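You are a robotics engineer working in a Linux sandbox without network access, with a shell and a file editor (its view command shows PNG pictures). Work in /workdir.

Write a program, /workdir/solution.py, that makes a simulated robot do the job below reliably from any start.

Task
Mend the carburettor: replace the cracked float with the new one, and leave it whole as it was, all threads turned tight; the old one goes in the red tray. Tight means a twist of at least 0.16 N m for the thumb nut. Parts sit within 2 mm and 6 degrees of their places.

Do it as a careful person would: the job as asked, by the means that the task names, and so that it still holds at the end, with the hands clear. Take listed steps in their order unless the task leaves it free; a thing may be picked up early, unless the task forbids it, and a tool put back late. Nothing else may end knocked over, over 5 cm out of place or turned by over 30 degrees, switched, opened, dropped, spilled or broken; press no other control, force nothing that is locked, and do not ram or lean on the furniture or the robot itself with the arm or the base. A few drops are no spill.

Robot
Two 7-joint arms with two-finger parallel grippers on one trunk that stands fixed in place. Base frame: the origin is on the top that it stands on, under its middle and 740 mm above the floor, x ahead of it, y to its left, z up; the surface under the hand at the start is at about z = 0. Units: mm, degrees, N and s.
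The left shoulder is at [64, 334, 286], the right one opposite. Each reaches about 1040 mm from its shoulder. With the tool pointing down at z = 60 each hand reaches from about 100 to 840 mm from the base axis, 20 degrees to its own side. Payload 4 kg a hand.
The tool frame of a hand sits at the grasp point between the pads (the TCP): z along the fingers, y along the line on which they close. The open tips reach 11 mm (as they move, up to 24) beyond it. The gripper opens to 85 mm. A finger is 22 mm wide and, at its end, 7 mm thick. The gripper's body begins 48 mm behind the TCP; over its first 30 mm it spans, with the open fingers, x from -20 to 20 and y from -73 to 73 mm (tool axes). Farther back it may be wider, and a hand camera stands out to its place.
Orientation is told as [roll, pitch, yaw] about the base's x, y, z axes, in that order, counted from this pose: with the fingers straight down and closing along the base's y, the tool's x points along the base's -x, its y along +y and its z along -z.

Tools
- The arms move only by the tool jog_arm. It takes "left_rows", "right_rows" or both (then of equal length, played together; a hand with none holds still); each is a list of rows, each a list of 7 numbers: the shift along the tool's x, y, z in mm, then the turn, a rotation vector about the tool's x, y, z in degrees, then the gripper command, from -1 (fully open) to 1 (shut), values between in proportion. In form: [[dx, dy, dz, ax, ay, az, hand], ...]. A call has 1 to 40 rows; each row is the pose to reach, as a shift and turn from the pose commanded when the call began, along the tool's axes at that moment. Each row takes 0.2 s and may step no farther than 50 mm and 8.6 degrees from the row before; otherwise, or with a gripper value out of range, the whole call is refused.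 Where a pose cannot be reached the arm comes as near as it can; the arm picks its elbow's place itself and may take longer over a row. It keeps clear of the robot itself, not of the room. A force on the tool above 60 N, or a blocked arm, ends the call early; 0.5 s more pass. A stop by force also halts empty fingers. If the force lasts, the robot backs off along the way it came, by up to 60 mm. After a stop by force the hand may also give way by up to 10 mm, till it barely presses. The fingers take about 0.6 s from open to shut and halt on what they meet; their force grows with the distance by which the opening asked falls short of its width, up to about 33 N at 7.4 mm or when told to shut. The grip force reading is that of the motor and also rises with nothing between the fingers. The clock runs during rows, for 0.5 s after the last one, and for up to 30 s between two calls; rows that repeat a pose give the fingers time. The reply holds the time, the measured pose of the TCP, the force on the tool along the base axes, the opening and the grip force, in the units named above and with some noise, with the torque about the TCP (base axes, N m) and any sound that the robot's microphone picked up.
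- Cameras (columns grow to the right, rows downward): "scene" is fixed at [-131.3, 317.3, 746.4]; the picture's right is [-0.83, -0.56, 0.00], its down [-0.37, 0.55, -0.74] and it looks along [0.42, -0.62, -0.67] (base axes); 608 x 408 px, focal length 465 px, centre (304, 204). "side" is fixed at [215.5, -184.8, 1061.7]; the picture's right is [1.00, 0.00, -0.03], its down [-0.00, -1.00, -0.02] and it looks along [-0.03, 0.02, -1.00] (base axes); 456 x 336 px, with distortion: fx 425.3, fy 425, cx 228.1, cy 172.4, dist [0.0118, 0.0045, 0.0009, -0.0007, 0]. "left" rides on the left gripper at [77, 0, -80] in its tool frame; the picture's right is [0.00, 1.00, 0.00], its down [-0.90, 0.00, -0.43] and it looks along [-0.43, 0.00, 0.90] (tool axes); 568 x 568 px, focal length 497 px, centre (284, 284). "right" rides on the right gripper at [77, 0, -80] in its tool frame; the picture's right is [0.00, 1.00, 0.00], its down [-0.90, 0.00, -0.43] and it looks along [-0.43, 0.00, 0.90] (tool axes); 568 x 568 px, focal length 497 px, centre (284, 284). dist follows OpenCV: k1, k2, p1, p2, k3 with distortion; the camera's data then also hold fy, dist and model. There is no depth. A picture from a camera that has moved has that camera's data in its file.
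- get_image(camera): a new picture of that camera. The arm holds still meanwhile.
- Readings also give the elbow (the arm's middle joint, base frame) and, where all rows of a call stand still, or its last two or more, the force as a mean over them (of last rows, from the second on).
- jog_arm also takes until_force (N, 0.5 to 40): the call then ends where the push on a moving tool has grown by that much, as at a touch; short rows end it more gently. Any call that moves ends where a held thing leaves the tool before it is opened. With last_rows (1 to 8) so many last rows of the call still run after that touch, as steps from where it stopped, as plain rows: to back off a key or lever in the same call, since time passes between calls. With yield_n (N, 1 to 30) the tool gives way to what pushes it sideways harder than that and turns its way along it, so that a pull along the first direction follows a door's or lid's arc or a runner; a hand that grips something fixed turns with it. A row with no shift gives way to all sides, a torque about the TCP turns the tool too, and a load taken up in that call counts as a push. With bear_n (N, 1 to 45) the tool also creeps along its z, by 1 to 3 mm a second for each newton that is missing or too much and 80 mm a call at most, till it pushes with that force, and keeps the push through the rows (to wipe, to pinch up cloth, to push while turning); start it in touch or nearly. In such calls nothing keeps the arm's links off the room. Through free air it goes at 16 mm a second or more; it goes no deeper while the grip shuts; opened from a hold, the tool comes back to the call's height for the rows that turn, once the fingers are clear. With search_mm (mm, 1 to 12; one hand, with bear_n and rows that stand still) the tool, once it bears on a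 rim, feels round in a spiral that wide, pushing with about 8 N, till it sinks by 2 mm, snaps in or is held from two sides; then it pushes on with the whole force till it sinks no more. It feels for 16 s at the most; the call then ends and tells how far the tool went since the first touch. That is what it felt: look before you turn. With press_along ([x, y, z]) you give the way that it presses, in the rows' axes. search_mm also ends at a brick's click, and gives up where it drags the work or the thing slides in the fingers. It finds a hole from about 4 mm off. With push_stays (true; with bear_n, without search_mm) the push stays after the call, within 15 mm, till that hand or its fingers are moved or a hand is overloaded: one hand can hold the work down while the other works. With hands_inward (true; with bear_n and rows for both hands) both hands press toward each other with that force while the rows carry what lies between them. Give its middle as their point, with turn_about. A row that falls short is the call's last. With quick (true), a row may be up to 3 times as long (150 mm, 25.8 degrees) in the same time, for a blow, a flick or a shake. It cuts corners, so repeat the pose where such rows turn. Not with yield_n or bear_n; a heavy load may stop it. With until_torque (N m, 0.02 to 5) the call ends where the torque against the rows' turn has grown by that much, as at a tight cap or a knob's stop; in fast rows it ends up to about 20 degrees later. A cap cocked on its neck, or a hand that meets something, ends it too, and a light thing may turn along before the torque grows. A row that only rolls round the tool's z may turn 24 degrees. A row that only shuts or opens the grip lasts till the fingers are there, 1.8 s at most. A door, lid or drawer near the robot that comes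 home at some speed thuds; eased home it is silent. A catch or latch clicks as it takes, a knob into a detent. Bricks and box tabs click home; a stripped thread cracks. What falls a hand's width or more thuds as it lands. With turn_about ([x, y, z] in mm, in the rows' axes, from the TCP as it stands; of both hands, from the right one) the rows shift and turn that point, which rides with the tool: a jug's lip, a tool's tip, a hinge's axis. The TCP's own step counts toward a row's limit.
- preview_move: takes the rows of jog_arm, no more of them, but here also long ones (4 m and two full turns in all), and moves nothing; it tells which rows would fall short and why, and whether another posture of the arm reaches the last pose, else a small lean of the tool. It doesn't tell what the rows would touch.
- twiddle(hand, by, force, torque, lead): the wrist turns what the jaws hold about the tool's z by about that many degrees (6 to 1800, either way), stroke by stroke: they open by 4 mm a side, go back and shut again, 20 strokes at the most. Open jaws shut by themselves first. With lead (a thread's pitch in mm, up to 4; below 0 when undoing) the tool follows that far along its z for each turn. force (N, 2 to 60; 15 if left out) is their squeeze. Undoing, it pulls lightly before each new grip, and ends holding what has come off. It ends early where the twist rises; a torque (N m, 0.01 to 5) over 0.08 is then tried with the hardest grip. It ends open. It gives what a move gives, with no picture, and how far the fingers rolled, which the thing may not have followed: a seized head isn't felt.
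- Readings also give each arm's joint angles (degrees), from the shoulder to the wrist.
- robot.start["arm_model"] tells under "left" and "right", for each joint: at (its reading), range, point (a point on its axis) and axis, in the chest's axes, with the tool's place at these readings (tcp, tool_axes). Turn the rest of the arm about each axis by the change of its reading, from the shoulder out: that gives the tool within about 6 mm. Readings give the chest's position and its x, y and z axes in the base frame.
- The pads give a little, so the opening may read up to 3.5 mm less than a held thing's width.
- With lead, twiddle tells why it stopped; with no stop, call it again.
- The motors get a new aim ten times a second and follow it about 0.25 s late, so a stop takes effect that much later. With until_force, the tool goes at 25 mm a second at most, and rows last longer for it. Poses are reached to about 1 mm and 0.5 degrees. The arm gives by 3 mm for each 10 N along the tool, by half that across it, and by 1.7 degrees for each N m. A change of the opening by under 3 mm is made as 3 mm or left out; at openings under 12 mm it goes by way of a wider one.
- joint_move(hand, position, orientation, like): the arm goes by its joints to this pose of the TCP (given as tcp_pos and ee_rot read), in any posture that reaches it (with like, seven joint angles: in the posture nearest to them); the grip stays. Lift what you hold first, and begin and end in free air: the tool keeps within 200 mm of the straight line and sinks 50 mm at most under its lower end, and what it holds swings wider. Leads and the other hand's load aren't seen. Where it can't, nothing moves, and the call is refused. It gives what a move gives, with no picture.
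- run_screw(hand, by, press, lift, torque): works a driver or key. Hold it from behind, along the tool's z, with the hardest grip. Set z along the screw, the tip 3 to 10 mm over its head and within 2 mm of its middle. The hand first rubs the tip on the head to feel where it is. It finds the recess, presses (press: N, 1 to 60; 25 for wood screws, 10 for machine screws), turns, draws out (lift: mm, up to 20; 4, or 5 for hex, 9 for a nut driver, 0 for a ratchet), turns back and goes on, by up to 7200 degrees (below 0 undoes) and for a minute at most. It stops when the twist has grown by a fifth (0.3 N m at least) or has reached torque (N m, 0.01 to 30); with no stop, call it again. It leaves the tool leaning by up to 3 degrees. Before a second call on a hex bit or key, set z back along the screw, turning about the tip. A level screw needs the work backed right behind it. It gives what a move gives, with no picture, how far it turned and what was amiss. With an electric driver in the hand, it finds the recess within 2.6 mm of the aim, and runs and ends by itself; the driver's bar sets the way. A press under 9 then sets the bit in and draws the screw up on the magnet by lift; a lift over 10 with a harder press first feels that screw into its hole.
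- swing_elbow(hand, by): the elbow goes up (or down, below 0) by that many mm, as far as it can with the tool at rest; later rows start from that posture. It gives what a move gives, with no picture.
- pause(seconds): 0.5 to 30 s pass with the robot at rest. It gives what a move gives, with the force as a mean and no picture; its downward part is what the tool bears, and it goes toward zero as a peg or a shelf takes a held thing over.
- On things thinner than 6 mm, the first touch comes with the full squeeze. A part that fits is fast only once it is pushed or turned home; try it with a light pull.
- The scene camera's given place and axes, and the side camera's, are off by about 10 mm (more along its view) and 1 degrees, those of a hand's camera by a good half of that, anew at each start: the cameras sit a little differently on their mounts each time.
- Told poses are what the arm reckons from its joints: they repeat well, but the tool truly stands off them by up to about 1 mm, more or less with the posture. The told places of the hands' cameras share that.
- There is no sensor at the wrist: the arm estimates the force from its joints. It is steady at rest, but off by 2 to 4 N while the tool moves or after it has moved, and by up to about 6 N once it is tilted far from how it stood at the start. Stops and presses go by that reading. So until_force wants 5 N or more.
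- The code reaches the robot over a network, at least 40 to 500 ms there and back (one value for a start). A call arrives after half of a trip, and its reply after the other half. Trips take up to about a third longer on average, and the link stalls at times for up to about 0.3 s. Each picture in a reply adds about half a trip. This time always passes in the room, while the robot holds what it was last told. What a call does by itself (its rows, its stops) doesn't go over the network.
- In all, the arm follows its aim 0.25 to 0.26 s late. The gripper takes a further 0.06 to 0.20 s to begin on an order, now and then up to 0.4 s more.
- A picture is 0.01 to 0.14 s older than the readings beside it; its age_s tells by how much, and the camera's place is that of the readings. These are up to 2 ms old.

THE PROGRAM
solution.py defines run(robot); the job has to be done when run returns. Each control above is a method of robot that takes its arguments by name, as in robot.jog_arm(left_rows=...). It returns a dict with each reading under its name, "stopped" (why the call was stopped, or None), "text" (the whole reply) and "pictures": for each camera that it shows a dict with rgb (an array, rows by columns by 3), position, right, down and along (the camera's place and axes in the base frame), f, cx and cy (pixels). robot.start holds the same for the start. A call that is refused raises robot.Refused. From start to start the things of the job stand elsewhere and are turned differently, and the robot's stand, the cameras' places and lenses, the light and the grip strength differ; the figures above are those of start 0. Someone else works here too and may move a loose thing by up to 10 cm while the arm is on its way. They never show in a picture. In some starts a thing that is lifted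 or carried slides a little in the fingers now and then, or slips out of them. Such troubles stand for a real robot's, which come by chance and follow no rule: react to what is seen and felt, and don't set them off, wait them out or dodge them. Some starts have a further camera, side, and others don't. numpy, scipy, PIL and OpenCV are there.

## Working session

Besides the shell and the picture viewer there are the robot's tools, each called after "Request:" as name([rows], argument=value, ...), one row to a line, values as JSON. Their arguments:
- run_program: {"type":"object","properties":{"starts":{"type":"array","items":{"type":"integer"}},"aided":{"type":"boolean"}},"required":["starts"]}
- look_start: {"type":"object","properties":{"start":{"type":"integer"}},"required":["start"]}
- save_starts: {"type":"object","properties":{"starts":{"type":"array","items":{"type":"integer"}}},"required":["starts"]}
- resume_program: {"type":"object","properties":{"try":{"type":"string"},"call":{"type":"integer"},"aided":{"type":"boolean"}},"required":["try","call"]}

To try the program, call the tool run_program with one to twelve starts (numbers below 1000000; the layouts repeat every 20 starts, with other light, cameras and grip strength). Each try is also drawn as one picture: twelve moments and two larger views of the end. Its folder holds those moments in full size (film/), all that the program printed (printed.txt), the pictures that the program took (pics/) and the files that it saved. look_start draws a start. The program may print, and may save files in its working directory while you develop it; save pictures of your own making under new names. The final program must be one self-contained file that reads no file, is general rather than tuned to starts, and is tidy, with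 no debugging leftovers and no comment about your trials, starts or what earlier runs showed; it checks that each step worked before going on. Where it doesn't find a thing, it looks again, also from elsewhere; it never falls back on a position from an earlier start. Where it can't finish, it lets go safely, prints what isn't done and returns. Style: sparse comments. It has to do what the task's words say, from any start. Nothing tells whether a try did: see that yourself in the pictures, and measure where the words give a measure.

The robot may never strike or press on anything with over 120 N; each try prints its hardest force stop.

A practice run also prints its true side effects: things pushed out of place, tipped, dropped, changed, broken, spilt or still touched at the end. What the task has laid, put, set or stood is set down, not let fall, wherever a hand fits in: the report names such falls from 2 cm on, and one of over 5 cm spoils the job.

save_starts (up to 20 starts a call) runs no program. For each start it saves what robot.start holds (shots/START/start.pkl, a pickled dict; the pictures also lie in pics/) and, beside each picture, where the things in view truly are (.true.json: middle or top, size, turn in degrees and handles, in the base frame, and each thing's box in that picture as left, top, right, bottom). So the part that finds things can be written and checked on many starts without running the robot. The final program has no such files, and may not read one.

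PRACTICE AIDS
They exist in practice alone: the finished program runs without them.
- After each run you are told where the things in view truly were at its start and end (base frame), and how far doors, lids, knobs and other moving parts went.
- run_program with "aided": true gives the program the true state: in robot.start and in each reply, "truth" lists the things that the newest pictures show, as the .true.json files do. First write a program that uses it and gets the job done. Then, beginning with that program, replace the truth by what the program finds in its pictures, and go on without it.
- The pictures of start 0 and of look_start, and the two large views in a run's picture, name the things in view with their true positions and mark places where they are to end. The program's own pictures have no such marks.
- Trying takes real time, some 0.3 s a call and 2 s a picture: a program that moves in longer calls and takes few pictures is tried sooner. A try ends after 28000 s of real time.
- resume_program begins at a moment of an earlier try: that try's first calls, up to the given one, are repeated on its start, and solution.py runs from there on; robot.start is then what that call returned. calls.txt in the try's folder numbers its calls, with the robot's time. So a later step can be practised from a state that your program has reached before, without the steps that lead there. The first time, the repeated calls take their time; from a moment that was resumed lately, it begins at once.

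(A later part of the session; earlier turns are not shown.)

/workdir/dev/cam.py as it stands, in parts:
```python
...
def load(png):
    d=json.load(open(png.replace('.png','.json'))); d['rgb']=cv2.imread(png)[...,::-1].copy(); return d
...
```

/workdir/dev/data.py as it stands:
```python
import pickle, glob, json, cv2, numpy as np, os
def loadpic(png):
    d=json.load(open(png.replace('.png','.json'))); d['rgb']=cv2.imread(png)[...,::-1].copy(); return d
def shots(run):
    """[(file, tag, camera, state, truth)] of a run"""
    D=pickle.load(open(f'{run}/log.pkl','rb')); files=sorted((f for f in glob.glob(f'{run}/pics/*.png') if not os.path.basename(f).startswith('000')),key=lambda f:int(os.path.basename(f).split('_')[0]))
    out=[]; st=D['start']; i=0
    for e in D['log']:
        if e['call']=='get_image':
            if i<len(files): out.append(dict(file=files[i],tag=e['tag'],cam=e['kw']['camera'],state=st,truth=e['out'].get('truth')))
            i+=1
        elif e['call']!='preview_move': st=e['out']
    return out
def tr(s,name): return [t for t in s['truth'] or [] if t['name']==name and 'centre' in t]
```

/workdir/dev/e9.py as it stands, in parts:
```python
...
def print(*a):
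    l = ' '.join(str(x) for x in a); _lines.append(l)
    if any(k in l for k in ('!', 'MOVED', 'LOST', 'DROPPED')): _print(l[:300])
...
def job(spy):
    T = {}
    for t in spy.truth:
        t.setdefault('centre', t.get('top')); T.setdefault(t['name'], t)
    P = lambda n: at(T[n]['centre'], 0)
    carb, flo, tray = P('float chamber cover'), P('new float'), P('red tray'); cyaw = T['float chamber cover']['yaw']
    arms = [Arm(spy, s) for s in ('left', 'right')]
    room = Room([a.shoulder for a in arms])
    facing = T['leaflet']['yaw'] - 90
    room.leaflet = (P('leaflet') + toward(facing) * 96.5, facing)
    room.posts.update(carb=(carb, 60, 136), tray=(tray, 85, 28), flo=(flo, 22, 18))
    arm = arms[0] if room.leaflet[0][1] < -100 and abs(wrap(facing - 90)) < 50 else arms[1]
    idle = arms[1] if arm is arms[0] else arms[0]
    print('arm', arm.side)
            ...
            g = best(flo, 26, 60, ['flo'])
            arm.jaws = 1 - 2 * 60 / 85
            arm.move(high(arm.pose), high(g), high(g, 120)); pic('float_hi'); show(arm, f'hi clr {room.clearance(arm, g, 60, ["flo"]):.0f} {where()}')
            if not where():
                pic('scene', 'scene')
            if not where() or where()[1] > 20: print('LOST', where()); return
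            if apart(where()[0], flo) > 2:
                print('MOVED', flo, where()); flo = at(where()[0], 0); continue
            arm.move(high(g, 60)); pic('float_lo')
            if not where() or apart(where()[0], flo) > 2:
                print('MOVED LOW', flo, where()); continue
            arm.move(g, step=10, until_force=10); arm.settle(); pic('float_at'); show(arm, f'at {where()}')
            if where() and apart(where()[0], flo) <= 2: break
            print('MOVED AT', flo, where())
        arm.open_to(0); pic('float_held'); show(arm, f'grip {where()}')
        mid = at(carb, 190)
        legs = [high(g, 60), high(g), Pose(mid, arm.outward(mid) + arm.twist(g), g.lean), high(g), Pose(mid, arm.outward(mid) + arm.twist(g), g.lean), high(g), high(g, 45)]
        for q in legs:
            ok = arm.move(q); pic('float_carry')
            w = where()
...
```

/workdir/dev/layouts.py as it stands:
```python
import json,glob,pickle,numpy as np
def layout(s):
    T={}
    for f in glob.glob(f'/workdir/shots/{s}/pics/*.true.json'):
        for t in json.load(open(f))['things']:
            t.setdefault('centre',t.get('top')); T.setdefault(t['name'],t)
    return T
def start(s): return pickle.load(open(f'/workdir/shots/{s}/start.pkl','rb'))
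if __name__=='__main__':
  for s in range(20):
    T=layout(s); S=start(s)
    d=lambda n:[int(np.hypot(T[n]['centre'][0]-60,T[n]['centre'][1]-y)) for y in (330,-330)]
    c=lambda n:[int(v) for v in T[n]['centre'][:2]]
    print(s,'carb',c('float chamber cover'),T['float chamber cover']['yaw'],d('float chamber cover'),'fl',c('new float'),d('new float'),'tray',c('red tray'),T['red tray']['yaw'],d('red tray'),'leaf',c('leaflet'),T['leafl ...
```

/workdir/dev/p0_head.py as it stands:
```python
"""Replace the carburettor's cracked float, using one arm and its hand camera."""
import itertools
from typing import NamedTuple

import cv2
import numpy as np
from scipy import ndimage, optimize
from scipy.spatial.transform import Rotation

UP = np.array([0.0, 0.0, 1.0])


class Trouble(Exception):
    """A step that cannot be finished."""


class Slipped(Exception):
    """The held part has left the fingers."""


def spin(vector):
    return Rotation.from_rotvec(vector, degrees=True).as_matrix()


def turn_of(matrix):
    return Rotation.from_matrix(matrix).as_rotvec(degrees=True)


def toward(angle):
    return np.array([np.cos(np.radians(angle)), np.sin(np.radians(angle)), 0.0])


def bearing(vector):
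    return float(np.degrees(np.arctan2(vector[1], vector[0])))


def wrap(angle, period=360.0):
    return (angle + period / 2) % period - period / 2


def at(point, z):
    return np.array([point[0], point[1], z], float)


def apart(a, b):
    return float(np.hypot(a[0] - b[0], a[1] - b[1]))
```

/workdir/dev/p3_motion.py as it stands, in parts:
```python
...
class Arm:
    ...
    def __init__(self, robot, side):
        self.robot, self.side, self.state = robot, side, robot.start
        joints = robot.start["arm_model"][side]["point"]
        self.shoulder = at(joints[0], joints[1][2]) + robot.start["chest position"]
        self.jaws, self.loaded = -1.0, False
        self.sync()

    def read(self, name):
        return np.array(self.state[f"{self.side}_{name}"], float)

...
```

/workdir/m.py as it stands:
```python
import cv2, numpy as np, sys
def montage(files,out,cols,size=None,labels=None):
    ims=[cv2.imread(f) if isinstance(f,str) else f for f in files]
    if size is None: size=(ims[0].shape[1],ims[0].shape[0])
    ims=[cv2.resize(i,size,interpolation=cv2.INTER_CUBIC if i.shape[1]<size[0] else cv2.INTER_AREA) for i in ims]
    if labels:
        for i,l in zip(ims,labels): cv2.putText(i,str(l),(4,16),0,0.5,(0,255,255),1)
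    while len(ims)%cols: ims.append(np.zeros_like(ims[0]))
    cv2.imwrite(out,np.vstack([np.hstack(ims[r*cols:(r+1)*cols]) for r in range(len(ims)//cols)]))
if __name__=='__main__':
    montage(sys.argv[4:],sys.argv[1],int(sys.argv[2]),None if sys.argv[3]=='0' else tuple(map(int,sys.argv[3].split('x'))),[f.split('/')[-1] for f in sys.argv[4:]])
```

View /tmp/m1.png

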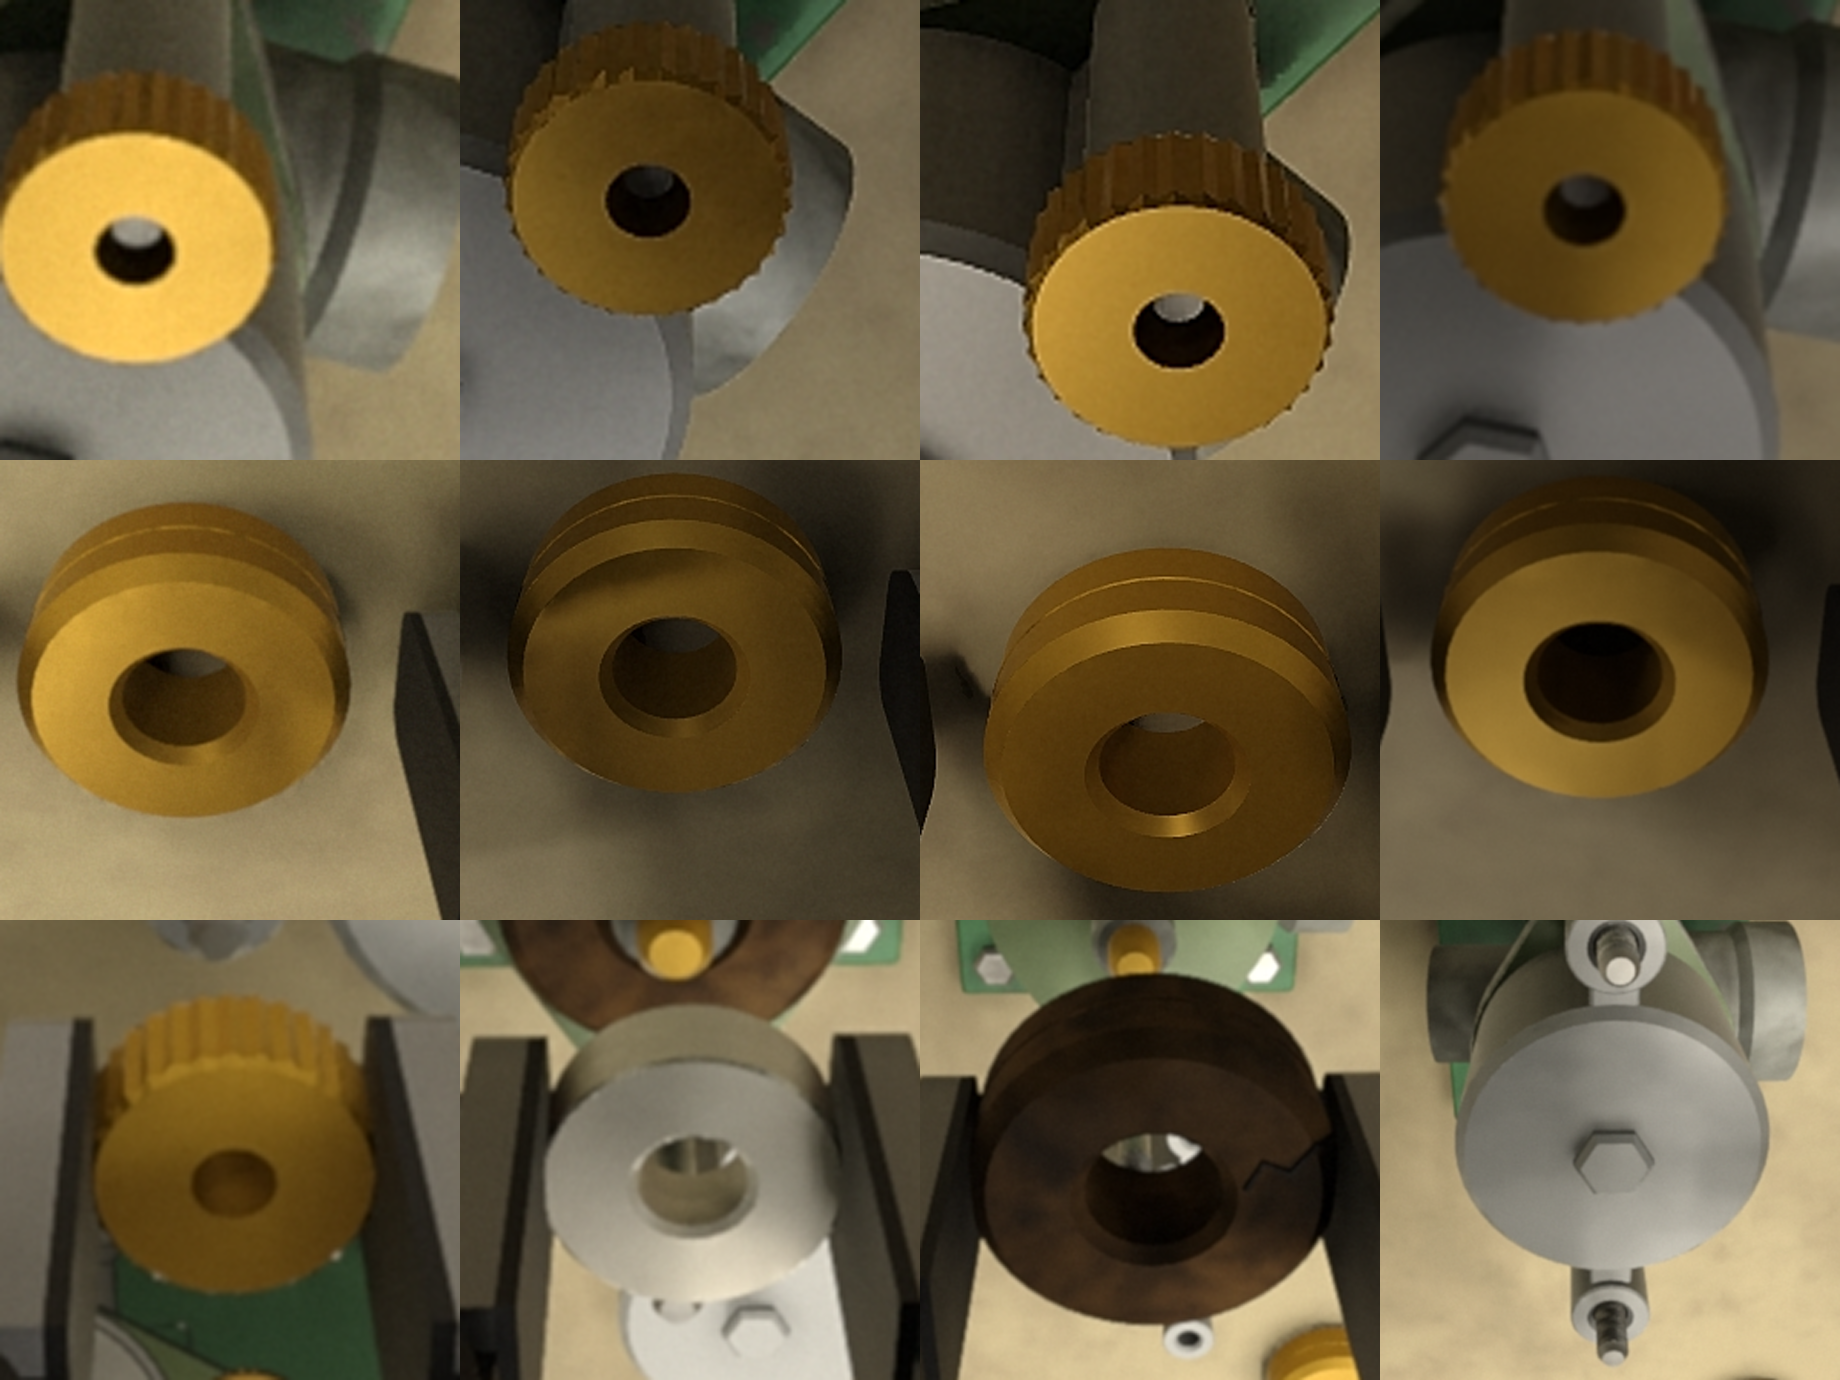

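```bash
cd /workdir; cat > dev/p1_vision.py <<'E'


# ---------------------------------------------------------------- the parts

WHOLE, NEAR, FAR = 0, 1, -1
STUD = 38.0


class Kind(NamedTuple):
    """A round part. Each rim is (radius, depth under the top, visible side, offset along the part's x)."""
    colour: str
    radius: float
    height: float
    face: tuple
    rims: tuple


FLOAT_RIMS = ((19.5, 0, WHOLE, 0), (22, 2.5, NEAR, 0), (22, 15.5, NEAR, 0), (9.2, 0, WHOLE, 0), (7.7, 1.5, FAR, 0))
NUT = Kind("brass", 11.5, 14.0, (4.5, 10), ((11.1, 0, WHOLE, 0), (3.3, 0, WHOLE, 0), (11.3, 9.5, NEAR, 0)))
RING = Kind("white", 13.5, 9.0, (7, 12), ((13.2, 0, WHOLE, 0), (5.2, 0, WHOLE, 0), (13.5, 8.6, NEAR, 0)))
NEW_FLOAT = Kind("brass", 22.0, 18.0, (11, 18), FLOAT_RIMS)
OLD_FLOAT = Kind("brown", 22.0, 18.0, (11, 18), FLOAT_RIMS)
COVER = Kind("white", 28.0, 36.0, (9, 24), ((26, 0, WHOLE, 0), (28, 2, NEAR, 0), (7, 0, WHOLE, STUD), (7, 0, WHOLE, -STUD)))


def outline(kind, top, axes, eye):
    """Points on the rims that show from the eye, and the rims' directions there, in the part's frame."""
    eye = (eye - top) @ axes
    points, ways = [], []
    for radius, depth, side, offset in kind.rims:
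        angles = np.linspace(0, 2 * np.pi, int(28 + 2 * radius), endpoint=False)
        out = np.stack([np.cos(angles), np.sin(angles), 0 * angles], 1)
        rim = out * radius + [offset, 0, -depth]
        sight = (eye - rim) / np.linalg.norm(eye - rim, axis=1, keepdims=True)
        shows = side * np.sum(out * sight, 1) >= 0.12 * abs(side)
        points.append(rim[shows])
        ways.append(np.cross(UP, out)[shows])
    return np.vstack(points), np.vstack(ways)


# ---------------------------------------------------------------- pictures

def sample(image, pixels, smooth=True):
    flat = np.clip(pixels, -1e4, 1e4).reshape(-1, 2).astype(np.float32)
    grid = np.zeros((-(-len(flat) // 1024) * 1024, 2), np.float32)
    grid[:len(flat)] = flat
    found = cv2.remap(image, grid.reshape(-1, 1024, 2), None, cv2.INTER_LINEAR if smooth else cv2.INTER_NEAREST)
    return found.reshape(len(grid), -1)[:len(flat)].reshape(pixels.shape[:-1] + image.shape[2:])


class Fit(NamedTuple):
    top: np.ndarray
    axes: np.ndarray
    support: float


class View:
    """A picture with its camera. The mount is a correction of that camera's told place and axes."""

    def __init__(self, picture, mount=np.zeros(6)):
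        self.rgb = np.asarray(picture["rgb"], np.float32)
        self.f, self.middle = picture["f"], np.array([picture["cx"], picture["cy"]])
        self.told = np.array(picture["position"]), np.array([picture[k] for k in ("right", "down", "along")])
        self.tone = np.log(cv2.GaussianBlur(self.rgb, (0, 0), 0.8) + 25)
        self.remount(mount)

    def remount(self, mount):
        self.eye = self.told[0] + mount[:3] @ self.told[1]
        self.axes = spin(mount[3:]) @ self.told[1]

    def project(self, points):
        seen = (points - self.eye) @ self.axes.T
        return self.middle + self.f * seen[..., :2] / np.maximum(seen[..., 2:], 1.0)

    def ground(self, pixels, z):
        flat = (np.asarray(pixels, float) - self.middle) / self.f
        ray = np.concatenate([flat, np.ones_like(flat[..., :1])], -1) @ self.axes
        return self.eye + ray * (z - self.eye[2]) / ray[..., 2:]

    def inside(self, pixels, margin=0):
        return np.all((pixels >= margin) & (pixels <= np.array(self.rgb.shape[1::-1]) - 1 - margin), -1)

    def traced(self, points, ways):
        """Pixels of edge points and the edges' normals there."""
        pixels = self.project(points)
        along = self.project(points + 0.1 * ways) - pixels
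        along /= np.linalg.norm(along, axis=-1, keepdims=True) + 1e-9
        return pixels, np.stack([along[..., 1], -along[..., 0]], -1)

    def grain(self, blur):
        """Edge directions as doubled angles, with strength levelled off at one."""
        tone = cv2.GaussianBlur(self.tone, (0, 0), blur)
        dx, dy = (cv2.Sobel(tone, -1, *order, scale=1 / 8) for order in ((1, 0), (0, 1)))
        power = np.sum(dx * dx + dy * dy, -1) + (0.035 / blur ** 0.5) ** 2
        return np.dstack([np.sum(dx * dx - dy * dy, -1) / power, np.sum(2 * dx * dy, -1) / power])

    def search(self, kind, top, axes, shifts):
        """Of the given shifts, the one that lays the part's rims best on edges."""
        points, ways = outline(kind, top, axes, self.eye)
        points = top + points @ axes.T
        nx, ny = self.traced(points, ways @ axes.T)[1].T
        grain = sample(self.grain(1.0), self.project(points + shifts[:, None]))
        return top + shifts[np.argmax(grain[..., 0] @ (nx * nx - ny * ny) + grain[..., 1] @ (2 * nx * ny))]

    def edges(self, pixels, normals, spread):
        """How far along each normal the likeliest edge lies, and its strength."""
        steps = np.arange(-6, 6.1, 0.5)
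        lines = pixels[:, None] + normals[:, None] * steps[:, None]
        aside = normals[:, None, ::-1] * [1, -1]
        profile = sum(sample(self.tone, lines + k * aside) for k in (-1.5, 0, 1.5)) / 3
        slope = np.linalg.norm(profile[:, 2:] - profile[:, :-2], axis=-1)
        before, peak, after = slope[:, :-2], slope[:, 1:-1], slope[:, 2:]
        worth = np.minimum(peak, 0.15) * np.exp(-0.5 * (steps[2:-2] / spread) ** 2) * (peak > before) * (peak >= after)
        best = (np.arange(len(pixels)), np.argmax(worth, 1))
        bend = np.minimum(before[best] - 2 * peak[best] + after[best], -1e-6)
        offset = steps[2:-2][best[1]] + 0.25 * np.clip((before[best] - after[best]) / bend, -1, 1)
        return offset, peak[best] * (worth[best] > 0) * self.inside(pixels, 8)

    def refine(self, kind, top, axes, freedoms):
        """Fit the rims to edges. Each freedom is a shift and a turn, six numbers in the base frame."""
        freedoms = np.array(freedoms, float)
        for spread in (2.5, 2.0, 1.5, 1.2, 1.2):
            points, ways = outline(kind, top, axes, self.eye)
            arms = points @ axes.T
            pixels, normals = self.traced(top + arms, ways @ axes.T)
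            offset, strength = self.edges(pixels, normals, spread)
            moves = freedoms[:, None, :3] + np.cross(np.radians(freedoms[:, None, 3:]), arms)
            effect = np.sum((self.project(top + arms + 0.1 * moves) - pixels) * normals, -1).T * 10
            change = np.zeros(len(freedoms))
            for _ in range(6):
                weight = np.minimum(strength / 0.06, 1) / (1 + ((offset - effect @ change) / (0.45 * spread)) ** 2) ** 2
                change = np.linalg.solve(effect.T * weight @ effect + 0.05 * np.eye(len(change)), effect.T * weight @ offset)
            top, axes = top + change @ freedoms[:, :3], spin(change @ freedoms[:, 3:]) @ axes
        return Fit(top, axes, float(np.mean((abs(offset - effect @ change) < 1.0) & (strength > 0.02))))


def lattice(reach, step, *ways):
    """Shifts on a grid along the given ways, x and y if none are given."""
    ways = np.array(ways or np.eye(3)[:2])
    line = np.arange(-round(reach / step), round(reach / step) + 1) * step
    return np.array(list(itertools.product(line, repeat=len(ways)))) @ ways


FLAT, FREE, SWIVEL = np.eye(6)[:2], np.eye(6)[:3], np.eye(6)[[0, 1, 5]]
E
cat > dev/t_cal.py <<'E'
import sys; sys.path[:0]=['.','dev']
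from data import *
exec(open('dev/p0_head.py').read()+open('dev/p1_vision.py').read())
def nuts_of(S):
    for s in S:
        n=tr(s,'thumb nut')
        if len(n)==2: return np.array([at(x['centre'],134) for x in n])
def calib(run,verbose=False,tags=('cal','near')):
    S=[s for s in shots(run) if s['tag'] in tags]; N=nuts_of(S)
    V=[View(loadpic(s['file'])) for s in S]; mount=np.zeros(6); P=N.copy()
    for it in range(2):
        obs=[]
        for v in V:
            v.remount(mount)
            for k in range(2):
                top=v.search(NUT,P[k],np.eye(3),lattice(16 if it==0 else 2,0.6)); f=v.refine(NUT,top,np.eye(3),FREE)
                if f.support>.5: obs.append((v,k,v.project(f.top),f))
        def res(x):
            out=[]
            for v,k,u,f in obs:
                v.remount(x[:6]); p=at(x[6+2*k:8+2*k],134); out.append((v.project(p)-u)*np.linalg.norm(p-v.eye)/v.f)
            return np.r_[np.ravel(out)/.2,x[:3]/5,x[3:6]/.6]
        r=optimize.least_squares(res,np.r_[mount,P[:,:2].ravel()],loss='soft_l1'); mount=r.x[:6]; P=np.array([at(r.x[6:8],134),at(r.x[8:10],134)])
    e=res(r.x)[:-6].reshape(-1,2)*.2
    if verbose:
        print(run[-8:],'n',len(obs),'/',2*len(V),'mount',np.round(mount,2),'rms',np.round(e.std(),2),'max',np.round(abs(e).max(),2),'nut-true',np.round((P-N)[:,:2].ravel(),1),'d',round(apart(*P),2),'sup',np.round(np.percentile([o[3].support for o in obs],[0,50]),2),'dz',np.round(np.median([o[3].top[2]-134 for o in obs]),1))
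    return mount,P
if __name__=='__main__':
    import time; t=time.time(); M={}
    for run in sorted(glob.glob('runs/01[23]_start*')): M[run]=calib(run,True)
    pickle.dump(M,open('/tmp/mounts.pkl','wb')); print(time.time()-t)
E
python3 dev/t_cal.py
```

```text
_start14 n 17 / 20 mount [-2.85  5.19  6.95  0.31 -0.24  0.08] rms 0.13 max 0.36 nut-true [ 0.2 -0.2  0.2 -0.2] d 76.0 sup [0.86 0.94] dz -4.2
2_start3 n 19 / 20 mount [-0.94 -1.29  1.72  0.01 -0.41  0.32] rms 0.13 max 0.38 nut-true [-0.2  0.2 -0.3  0.2] d 75.95 sup [0.67 0.9 ] dz -4.4
2_start4 n 19 / 20 mount [ 3.54 -0.55 -4.49  0.41 -0.31 -0.16] rms 0.15 max 0.29 nut-true [-0.5  0.6 -0.5  0.8] d 75.94 sup [0.5  0.92] dz -4.2
2_start6 n 20 / 20 mount [-1.1   6.9  -8.53  0.   -0.49  0.59] rms 0.16 max 0.36 nut-true [-0.1 -1.4  0.5 -1. ] d 75.85 sup [0.79 0.9 ] dz -4.7
_start21 n 20 / 20 mount [ 5.62 -0.91 -2.56  0.17 -0.45 -0.32] rms 0.29 max 0.88 nut-true [0.5 0.6 0.7 0.5] d 76.06 sup [0.5  0.89] dz -3.7
_start22 n 19 / 20 mount [-2.34  4.5  -0.89  0.65 -0.14  0.37] rms 0.09 max 0.21 nut-true [ 0.2 -0.   0.3  0. ] d 75.94 sup [0.7  0.93] dz -4.6
_start25 n 20 / 20 mount [ 1.88  1.03  2.25  0.21 -0.57  0.15] rms 0.1 max 0.28 nut-true [-0.1 -0.7 -0.1 -0.7] d 75.97 sup [0.76 0.93] dz -4.2
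_start27 n 19 / 20 mount [ 3.28  5.64 -2.09 -0.8  -0.07 -0.03] rms 0.23 max 0.77 nut-true [-0.2  0.  -0.4  0.1] d 75.93 sup [0.81 0.92] dz -4.7
_start28 n 20 / 20 mount [ 1.64 -4.17  1.43 -0.03 -0.08 -0.25] rms 0.12 max 0.25 nut-true [-0.6  0.  -0.8  0.2] d 75.82 sup [0.7  0.92] dz -4.1
_start29 n 18 / 20 mount [ 1.48  2.71  6.36 -0.15 -0.18  0.36] rms 0.11 max 0.31 nut-true [ 0.1 -0.4 -0.1 -0.2] d 75.87 sup [0.8  0.94] dz -4.3
_start30 n 20 / 20 mount [ 4.27 -2.12 -1.75 -0.78 -0.4  -0.14] rms 0.39 max 1.32 nut-true [-0.1  0.2 -0.   0.2] d 75.99 sup [0.7  0.94] dz -3.8
_start31 n 18 / 20 mount [-1.97 -4.85  8.5  -0.11 -0.08  0.32] rms 0.08 max 0.19 nut-true [ 0.  -0.2 -0.  -0. ] d 76.02 sup [0.54 0.94] dz -3.9
_start33 n 19 / 20 mount [ 0.75  5.15 -8.64  0.8  -0.06  0.2 ] rms 0.14 max 0.44 nut-true [0.4 0.3 0.3 0.3] d 75.93 sup [0.78 0.95] dz -3.9
_start35 n 19 / 20 mount [-0.25  2.24 -8.34  0.14  0.27 -0.08] rms 0.1 max 0.24 nut-true [-0.5 -0.3 -0.7 -0.2] d 75.92 sup [0.83 0.96] dz -3.9
_start38 n 20 / 20 mount [ 1.86  3.71 -0.36 -0.27 -0.14 -0.45] rms 0.11 max 0.36 nut-true [ 0.  -0.3  0.  -0.2] d 75.9 sup [0.62 0.92] dz -4.5
_start39 n 18 / 20 mount [ 7.77 -4.52 -3.39 -0.08 -0.23  0.7 ] rms 0.13 max 0.36 nut-true [1.  1.2 0.8 1.3] d 75.8 sup [0.75 0.94] dz -4.0
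31.501782655715942
```

```bash
cd /workdir; cat > dev/t_dim.py <<'E'
import sys; sys.path[:0]=['.','dev']
from t_cal import *
from m import montage
M=pickle.load(open('/tmp/mounts.pkl','rb'))
def calib0():
    V=[View(loadpic(f)) for f in sorted(glob.glob('runs/003_start0/pics/*right.png'))[1:]]; mount=np.zeros(6); P=np.array([[320,-112,134.],[320,-188,134.]])
    for it in range(2):
        obs=[]
        for v in V:
            v.remount(mount)
            for k in range(2):
                top=v.search(NUT,P[k],np.eye(3),lattice(10 if it==0 else 2,0.6)); f=v.refine(NUT,top,np.eye(3),FREE)
                if f.support>.7: obs.append((v,k,v.project(f.top),f))
        def res(x):
            out=[]
            for v,k,u,f in obs:
                v.remount(x[:6]); p=at(x[6+2*k:8+2*k],134); out.append((v.project(p)-u)*np.linalg.norm(p-v.eye)/v.f)
            return np.r_[np.ravel(out)/.2,x[:3]/5,x[3:6]/.6]
        r=optimize.least_squares(res,np.r_[mount,P[:,:2].ravel()],loss='soft_l1'); mount=r.x[:6]; P=np.array([at(r.x[6:8],134),at(r.x[8:10],134)])
    print(len(obs),mount,P,np.round(res(r.x)*.2,1)); return mount
def overlay(v,kind,top,axes,half=110,scale=4):
    u=v.project(top).astype(int); im=cv2.copyMakeBorder(v.rgb[...,::-1].astype(np.uint8),300,300,300,300,0)[u[1]+300-half:u[1]+300+half,u[0]+300-half:u[0]+300+half]
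    scale=460/(2*half); im=cv2.resize(im,(460,460),interpolation=cv2.INTER_CUBIC)
    pts,_=outline(kind,top,axes,v.eye)
    for q in v.project(top+pts@axes.T): cv2.circle(im,tuple(np.round(((q-u+half+.5)*scale-.5)*16).astype(int)),16,(255,0,255),-1,cv2.LINE_AA,4)
    return im
def dims(kind,cases):
    """cases: (view, top, axes); prints for each rim the best radius/depth change"""
    for it in range(3):
        fits=[(v,v.refine(kind,v.search(kind,t,a,lattice(3,.5)),a,SWIVEL if kind.radius==28 else FLAT)) for v,t,a in cases]
        rims=[]
        for rim in kind.rims:
            A=[];b=[];w=[]
            for v,f in fits:
                k=kind._replace(rims=(rim,)); pts,ways=outline(k,f.top,f.axes,v.eye)
                if not len(pts): continue
                P=f.top+pts@f.axes.T; px,n=v.traced(P,ways@f.axes.T); o,s=v.edges(px,n,2.5)
                out=np.cross(ways,UP)@f.axes.T
                A.append(np.stack([np.sum((v.project(P+.1*d)-px)*n,1)*10 for d in (out,-UP)],1)); b.append(o); w.append(np.minimum(s/.06,1))
            A=np.vstack(A);b=np.concatenate(b);w=np.concatenate(w)
            if rim[1]==0: A=A[:,:1]
            x=np.zeros(A.shape[1])
            for _ in range(10):
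                ww=w/(1+((b-A@x)/1.)**2)**2; x=np.linalg.solve(A.T*ww@A+.5*np.eye(len(x)),A.T*ww@b)
            rims.append((round(rim[0]+x[0],2),round(rim[1]+(x[1] if len(x)>1 else 0),2),*rim[2:]))
        kind=kind._replace(rims=tuple(rims))
    print(kind.rims,np.round([f.support for v,f in fits],2)[:12]); return kind,fits
if __name__=='__main__':
    I=np.eye(3); ims=[]
    m0=calib0(); M['0']=(m0,None); pickle.dump(M,open('/tmp/mounts.pkl','wb'))
    cases=[];fc=[];cc=[]
    for run,(m,P) in M.items():
        if P is None: continue
        S=shots(run)
        for s in [s for s in S if s['tag']=='near'][::2]:
            v=View(loadpic(s['file']),m); p=s['state'][s['cam']+'_tcp_pos']; cases.append((v,min(P,key=lambda q:apart(q,p)),I))
        s=[s for s in S if s['tag']=='cal'][4]; cc.append((View(loadpic(s['file']),m),at(P.mean(0),120),spin(UP*bearing(P[1]-P[0]))))
        for s in [s for s in S if s['tag'] in('float_at','float_lo')][:2]:
            fc.append((View(loadpic(s['file']),m),at(tr(s,'new float')[0]['centre'],18),I))
    k,f=dims(NUT,cases); ims+=[overlay(v,k,*q[:2],60) for v,q in f[:2]]
    k,f=dims(NEW_FLOAT,fc); ims+=[overlay(v,k,*q[:2]) for v,q in f[:2]]
    V=lambda r,n:View(loadpic(f'runs/{r}_start0/pics/{n}_right.png'),m0)
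    k,f=dims(RING,[(V('007',n),np.array([320,-150,114.5]),I) for n in (173,176,178)]+[(V('007',188),np.array([370,-260,9.]),I)]); ims+=[overlay(v,k,*q[:2],70) for v,q in f]
    A=spin(UP*90)
    k,f=dims(COVER,[(V('005',n),np.array([320,-150,120.]),A) for n in (147,149,151)]+[(V('005',163),np.array([302,-20,36.]),A)]); ims+=[overlay(v,k,*q[:2],170) for v,q in f]
    montage(ims,'/tmp/m1.png',4)
E
python3 dev/t_dim.py
```

```text
15 [-3.53754499  1.32750224 -8.60357109  0.50882105 -0.42615002 -0.55503885] [[ 319.39051983 -111.46686143  134.        ]
 [ 319.23962446 -187.49060645  134.        ]] [-0.2  0.2  0.1 -0.1  0.2 -0.   0.1 -0.2  0.1  0.  -0.1 -0.1 -0.1  0.1
 -0.1  0.2  0.2 -0.1  0.1 -0.1 -0.1 -0.1 -0.1 -0.  -0.1 -0.   0.   0.1
 -0.   0.2 -0.1  0.1 -0.3  0.2 -0.1 -0.2]
((np.float64(10.74), 0, 0, 0), (np.float64(3.19), 0, 0, 0), (np.float64(11.42), np.float64(8.52), 1, 0)) [1.   0.97 0.94 0.91 0.91 0.97 0.89 0.95 0.76 0.91 0.97 0.87]
((np.float64(19.54), 0, 0, 0), (np.float64(22.03), np.float64(2.55), 1, 0), (np.float64(21.96), np.float64(15.56), 1, 0), (np.float64(9.69), 0, 0, 0), (np.float64(8.09), np.float64(1.83), -1, 0)) [0.93 0.94 0.93 0.94 0.9  0.93 0.93 0.96 0.91 0.91 0.98 0.96]
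((np.float64(13.31), 0, 0, 0), (np.float64(5.43), 0, 0, 0), (np.float64(13.8), np.float64(8.9), 1, 0)) [0.77 0.82 0.79 0.65]
((np.float64(25.93), 0, 0, 0), (np.float64(27.88), np.float64(2.2), 1, 0), (np.float64(7.56), 0, 0, 38.0), (np.float64(7.45), 0, 0, -38.0)) [0.8  0.74 0.6  0.71]
```

View /tmp/m1.png

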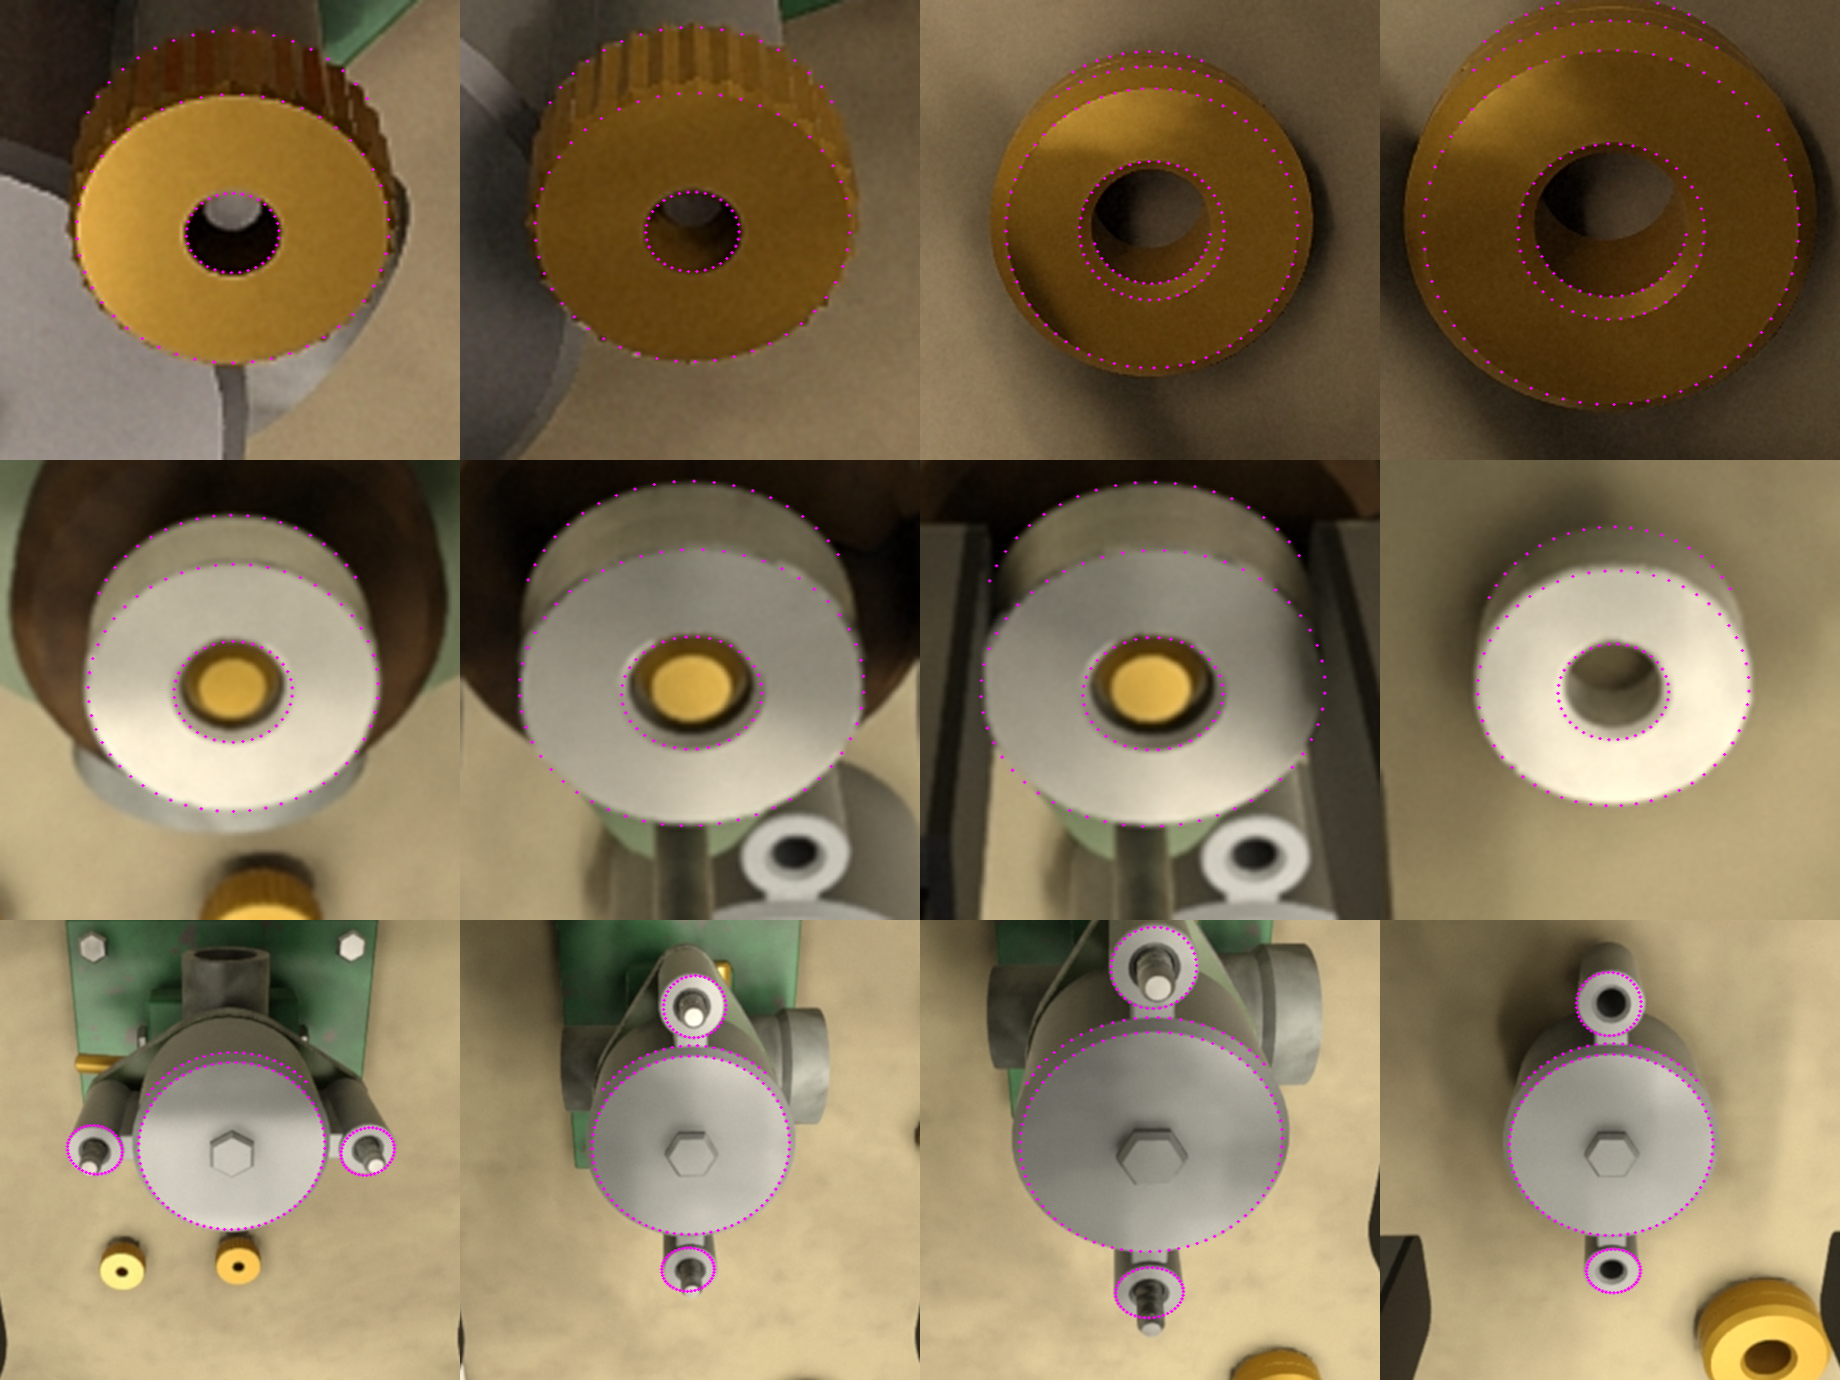

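```bash
cd /workdir; python3 - <<'E'
s=open('dev/p1_vision.py').read()
s=s.replace("((19.5, 0, WHOLE, 0), (22, 2.5, NEAR, 0), (22, 15.5, NEAR, 0), (9.2, 0, WHOLE, 0), (7.7, 1.5, FAR, 0))","((19.5, 0, WHOLE, 0), (22, 2.5, NEAR, 0), (22, 15.5, NEAR, 0), (9.7, 0, WHOLE, 0), (8.1, 1.7, FAR, 0))")
s=s.replace("((11.1, 0, WHOLE, 0), (3.3, 0, WHOLE, 0), (11.3, 9.5, NEAR, 0))","((10.7, 0, WHOLE, 0), (3.25, 0, WHOLE, 0), (11.4, 8.5, NEAR, 0))")
s=s.replace("((13.2, 0, WHOLE, 0), (5.2, 0, WHOLE, 0), (13.5, 8.6, NEAR, 0))","((13.2, 0, WHOLE, 0), (5.4, 0, WHOLE, 0), (13.5, 8.6, NEAR, 0))")
s=s.replace("(7, 0, WHOLE, STUD), (7, 0, WHOLE, -STUD)","(7.5, 0, WHOLE, STUD), (7.5, 0, WHOLE, -STUD)")
s=s.replace("""        self.rgb = np.asarray(picture["rgb"], np.float32)""","""        self.rgb = cv2.GaussianBlur(np.asarray(picture["rgb"], np.float32), (0, 0), 0.8)""")
s=s.replace("""        self.tone = np.log(cv2.GaussianBlur(self.rgb, (0, 0), 0.8) + 25)\n""","")
s=s.replace("tone = cv2.GaussianBlur(self.tone, (0, 0), blur)","tone = cv2.GaussianBlur(np.log(self.rgb + 25), (0, 0), blur)")
s=s.replace("""        profile = sum(sample(self.tone, lines + k * aside) for k in (-1.5, 0, 1.5)) / 3
""","""        profile = sum(sample(self.rgb, lines + k * aside) for k in (-1.5, 0, 1.5)) / 3
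        profile /= profile.mean(1, keepdims=True) + 25
""")
open('dev/p1_vision.py','w').write(s)
E
python3 dev/t_dim.py | sed 's/np.float64//g'
cat > dev/t_col.py <<'E'
import sys; sys.path[:0]=['.','dev']
from t_cal import *
from layouts import layout
import collections
def chroma(rgb): l=np.log(rgb+4); return np.stack([l[...,0]-l[...,1],l[...,1]-l[...,2],l.mean(-1)],-1)
def table_of(v):
    g=np.array([[x,y,0] for x in range(100,760,12) for y in range(-400,400,12)],float); px=v.project(g); px=px[v.inside(px)]
    c=chroma(sample(v.rgb,px)); c=c[(c[:,0]>-.05)&(c[:,0]<.4)&(c[:,1]>.17)&(c[:,1]<.6)&(c[:,2]>3.7)]
    m=np.median(c,0)
    for _ in range(4): m=np.median(c[np.hypot(*(c-m)[:,:2].T)<.08],0)
    return m,c[np.hypot(*(c-m)[:,:2].T)<.15].std(0)
if __name__=='__main__':
  np.set_printoptions(precision=2,suppress=True,linewidth=200)
  for s in range(20):
    v=View(loadpic(f'shots/{s}/pics/000_scene.png')); T={t['name']:t for t in json.load(open(f'shots/{s}/pics/000_scene.true.json'))['things'] if 'box' in t}
    m,sd=table_of(v); C=chroma(v.rgb)-m
    def box(n): b=T[n]['box']; return C[max(b[1],0):b[3],max(b[0],0):b[2]].reshape(-1,3)
    f=box('new float'); f=f[f[:,1]>np.percentile(f[:,1],50)]
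    o=[np.median(f,0)]
    if 'red tray' in T: t=box('red tray'); o.append(np.median(t[t[:,0]>np.median(t[:,0])],0))
    l=box('leaflet'); l=l[l[:,2]>np.percentile(l[:,2],70)]; 
    c=box('float chamber cover'); c=c[c[:,1]<np.percentile(c[:,1],30)]
    P=np.array(T['float chamber cover']['centre']); g=at(P,6)+lattice(45,3); g=sample(C,v.project(g)); g=g[g[:,0]<np.percentile(g[:,0],30)]
    print(s,'table',m,sd[:2],'paper',np.median(l,0),'cover',np.median(c,0),'green',np.median(g,0),'float/tray',*o)
E
python3 dev/t_col.py
```

```text
16 [-3.42476636  1.25813552 -8.61499543  0.51147957 -0.37869929 -0.59186641] [[ 319.4689371  -111.44857983  134.        ]
 [ 319.21294466 -187.51688818  134.        ]] [-0.1  0.2  0.  -0.1  0.1 -0.1  0.  -0.1  0.1 -0.  -0.  -0.1 -0.1  0.1
 -0.2  0.1  0.1 -0.2  0.1 -0.1 -0.1 -0.1 -0.1 -0.  -0.1 -0.   0.   0.1
  0.1  0.1 -0.   0.2 -0.1  0.1 -0.3  0.2 -0.1 -0.2]
(((10.75), 0, 0, 0), ((3.27), 0, 0, 0), ((11.36), (8.85), 1, 0)) [0.99 0.96 0.93 0.92 0.88 0.97 0.89 0.97 1.   0.91 0.97 0.88]
(((19.53), 0, 0, 0), ((22.03), (2.52), 1, 0), ((21.98), (15.63), 1, 0), ((9.72), 0, 0, 0), ((8.11), (1.82), -1, 0)) [0.93 0.95 1.   0.99 0.92 0.97 0.95 0.97 0.93 0.95 0.99 0.97]
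(((13.26), 0, 0, 0), ((5.54), 0, 0, 0), ((13.68), (8.79), 1, 0)) [0.83 0.87 0.82 0.72]
(((25.9), 0, 0, 0), ((27.84), (2.18), 1, 0), ((7.57), 0, 0, 38.0), ((7.63), 0, 0, -38.0)) [0.92 0.89 0.85 0.97]
0 table [0.12 0.29 4.91] [0.03 0.03] paper [-0.05 -0.17  0.37] cover [-0.07 -0.2   0.08] green [-0.63  0.27 -1.07] float/tray [ 0.15  0.8  -0.28] [ 1.12 -0.04 -0.91]
1 table [0.15 0.31 4.76] [0.02 0.03] paper [-0.05 -0.18  0.39] cover [-0.08 -0.22  0.12] green [-0.64  0.23 -0.93] float/tray [ 0.16  0.82 -0.31] [ 1.19 -0.06 -0.83]
2 table [0.09 0.28 4.73] [0.02 0.02] paper [-0.05 -0.19  0.4 ] cover [-0.08 -0.23  0.17] green [-0.48  0.17 -0.76] float/tray [ 0.14  0.73 -0.14] [ 1.12 -0.1  -0.8 ]
3 table [0.11 0.29 4.72] [0.03 0.04] paper [-0.06 -0.19  0.48] cover [-0.09 -0.23  0.16] green [-0.63  0.21 -1.03] float/tray [ 0.14  0.72 -0.08] [ 1.1 -0.1 -0.8]
4 table [0.09 0.25 4.89] [0.01 0.02] paper [-0.05 -0.16  0.31] cover [-0.08 -0.2   0.09] green [-0.59  0.22 -1.14] float/tray [ 0.17  0.78 -0.5 ] [ 0.91 -0.11 -0.57]
5 table [0.09 0.28 4.72] [0.02 0.03] paper [-0.05 -0.19  0.46] cover [-0.09 -0.23  0.19] green [-0.61  0.19 -1.05] float/tray [ 0.18  0.87 -0.33] [ 1.08 -0.12 -0.7 ]
6 table [0.18 0.3  4.64] [0.02 0.03] paper [-0.06 -0.19  0.37] cover [-0.09 -0.23  0.15] green [-0.66  0.25 -1.14] float/tray [ 0.2   0.84 -0.58] [ 1.16 -0.1  -0.8 ]
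7 table [0.15 0.33 4.87] [0.02 0.03] paper [-0.11 -0.25  0.61] cover [-0.08 -0.22  0.19] green [-0.57  0.22 -0.81] float/tray [ 0.13  0.66 -0.08] [ 1.01 -0.08 -0.61]
8 table [0.12 0.29 4.81] [0.01 0.03] paper [-0.07 -0.21  0.14] cover [-0.08 -0.23  0.2 ] green [-0.5   0.14 -1.18] float/tray [ 0.18  0.67 -0.43] [ 0.78 -0.15 -0.49]
9 table [0.09 0.28 4.84] [0.02 0.03] paper [-0.05 -0.17  0.24] cover [-0.08 -0.22  0.15] green [-0.41  0.09 -1.12] float/tray [ 0.21  0.62 -0.71]
10 table [0.1  0.31 4.69] [0.02 0.03] paper [-0.06 -0.19  0.37] cover [-0.09 -0.23  0.11] green [-0.61  0.19 -0.91] float/tray [ 0.15  0.74 -0.12] [ 1.12 -0.12 -0.83]
11 table [0.16 0.29 5.02] [0.02 0.02] paper [-0.07 -0.16  0.43] cover [-0.08 -0.2   0.06] green [-0.64  0.28 -1.05] float/tray [ 0.16  0.8  -0.37] [ 1.12 -0.03 -0.87]
12 table [0.1  0.25 4.72] [0.02 0.03] paper [-0.05 -0.18  0.4 ] cover [-0.08 -0.2   0.18] green [-0.6   0.21 -1.11] float/tray [ 0.2   0.77 -0.54] [ 1.14 -0.1  -0.8 ]
13 table [0.06 0.24 5.01] [0.01 0.02] paper [-0.05 -0.16  0.27] cover [-0.08 -0.2   0.05] green [-0.6   0.24 -1.11] float/tray [ 0.16  0.81 -0.47]
14 table [0.17 0.35 4.77] [0.02 0.03] paper [-0.06 -0.19  0.33] cover [-0.08 -0.23  0.1 ] green [-0.59  0.22 -0.99] float/tray [ 0.14  0.67 -0.08] [ 1.15 -0.08 -0.83]
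15 table [0.11 0.28 4.85] [0.02 0.03] paper [-0.06 -0.19  0.43] cover [-0.08 -0.22  0.11] green [-0.66  0.24 -1.06] float/tray [ 0.16  0.83 -0.28] [ 1.18 -0.08 -0.84]
16 table [0.16 0.35 4.66] [0.02 0.04] paper [-0.06 -0.2   0.39] cover [-0.09 -0.23  0.11] green [-0.68  0.25 -1.05] float/tray [ 0.17  0.91 -0.4 ] [ 1.25 -0.06 -0.91]
17 table [0.09 0.21 4.9 ] [0.02 0.02] paper [-0.05 -0.17  0.44] cover [-0.08 -0.21  0.22] green [-0.6   0.21 -0.94] float/tray [ 0.15  0.72 -0.21] [ 0.99 -0.11 -0.52]
18 table [0.14 0.28 4.7 ] [0.02 0.02] paper [-0.08 -0.25  0.54] cover [-0.09 -0.23  0.06] green [-0.66  0.22 -1.03] float/tray [ 0.17  0.82 -0.35] [ 1.17 -0.11 -0.78]
19 table [0.16 0.35 4.87] [0.02 0.04] paper [-0.05 -0.19  0.33] cover [-0.08 -0.22  0.08] green [-0.55  0.23 -1.22] float/tray [ 0.17  0.79 -0.48]
```

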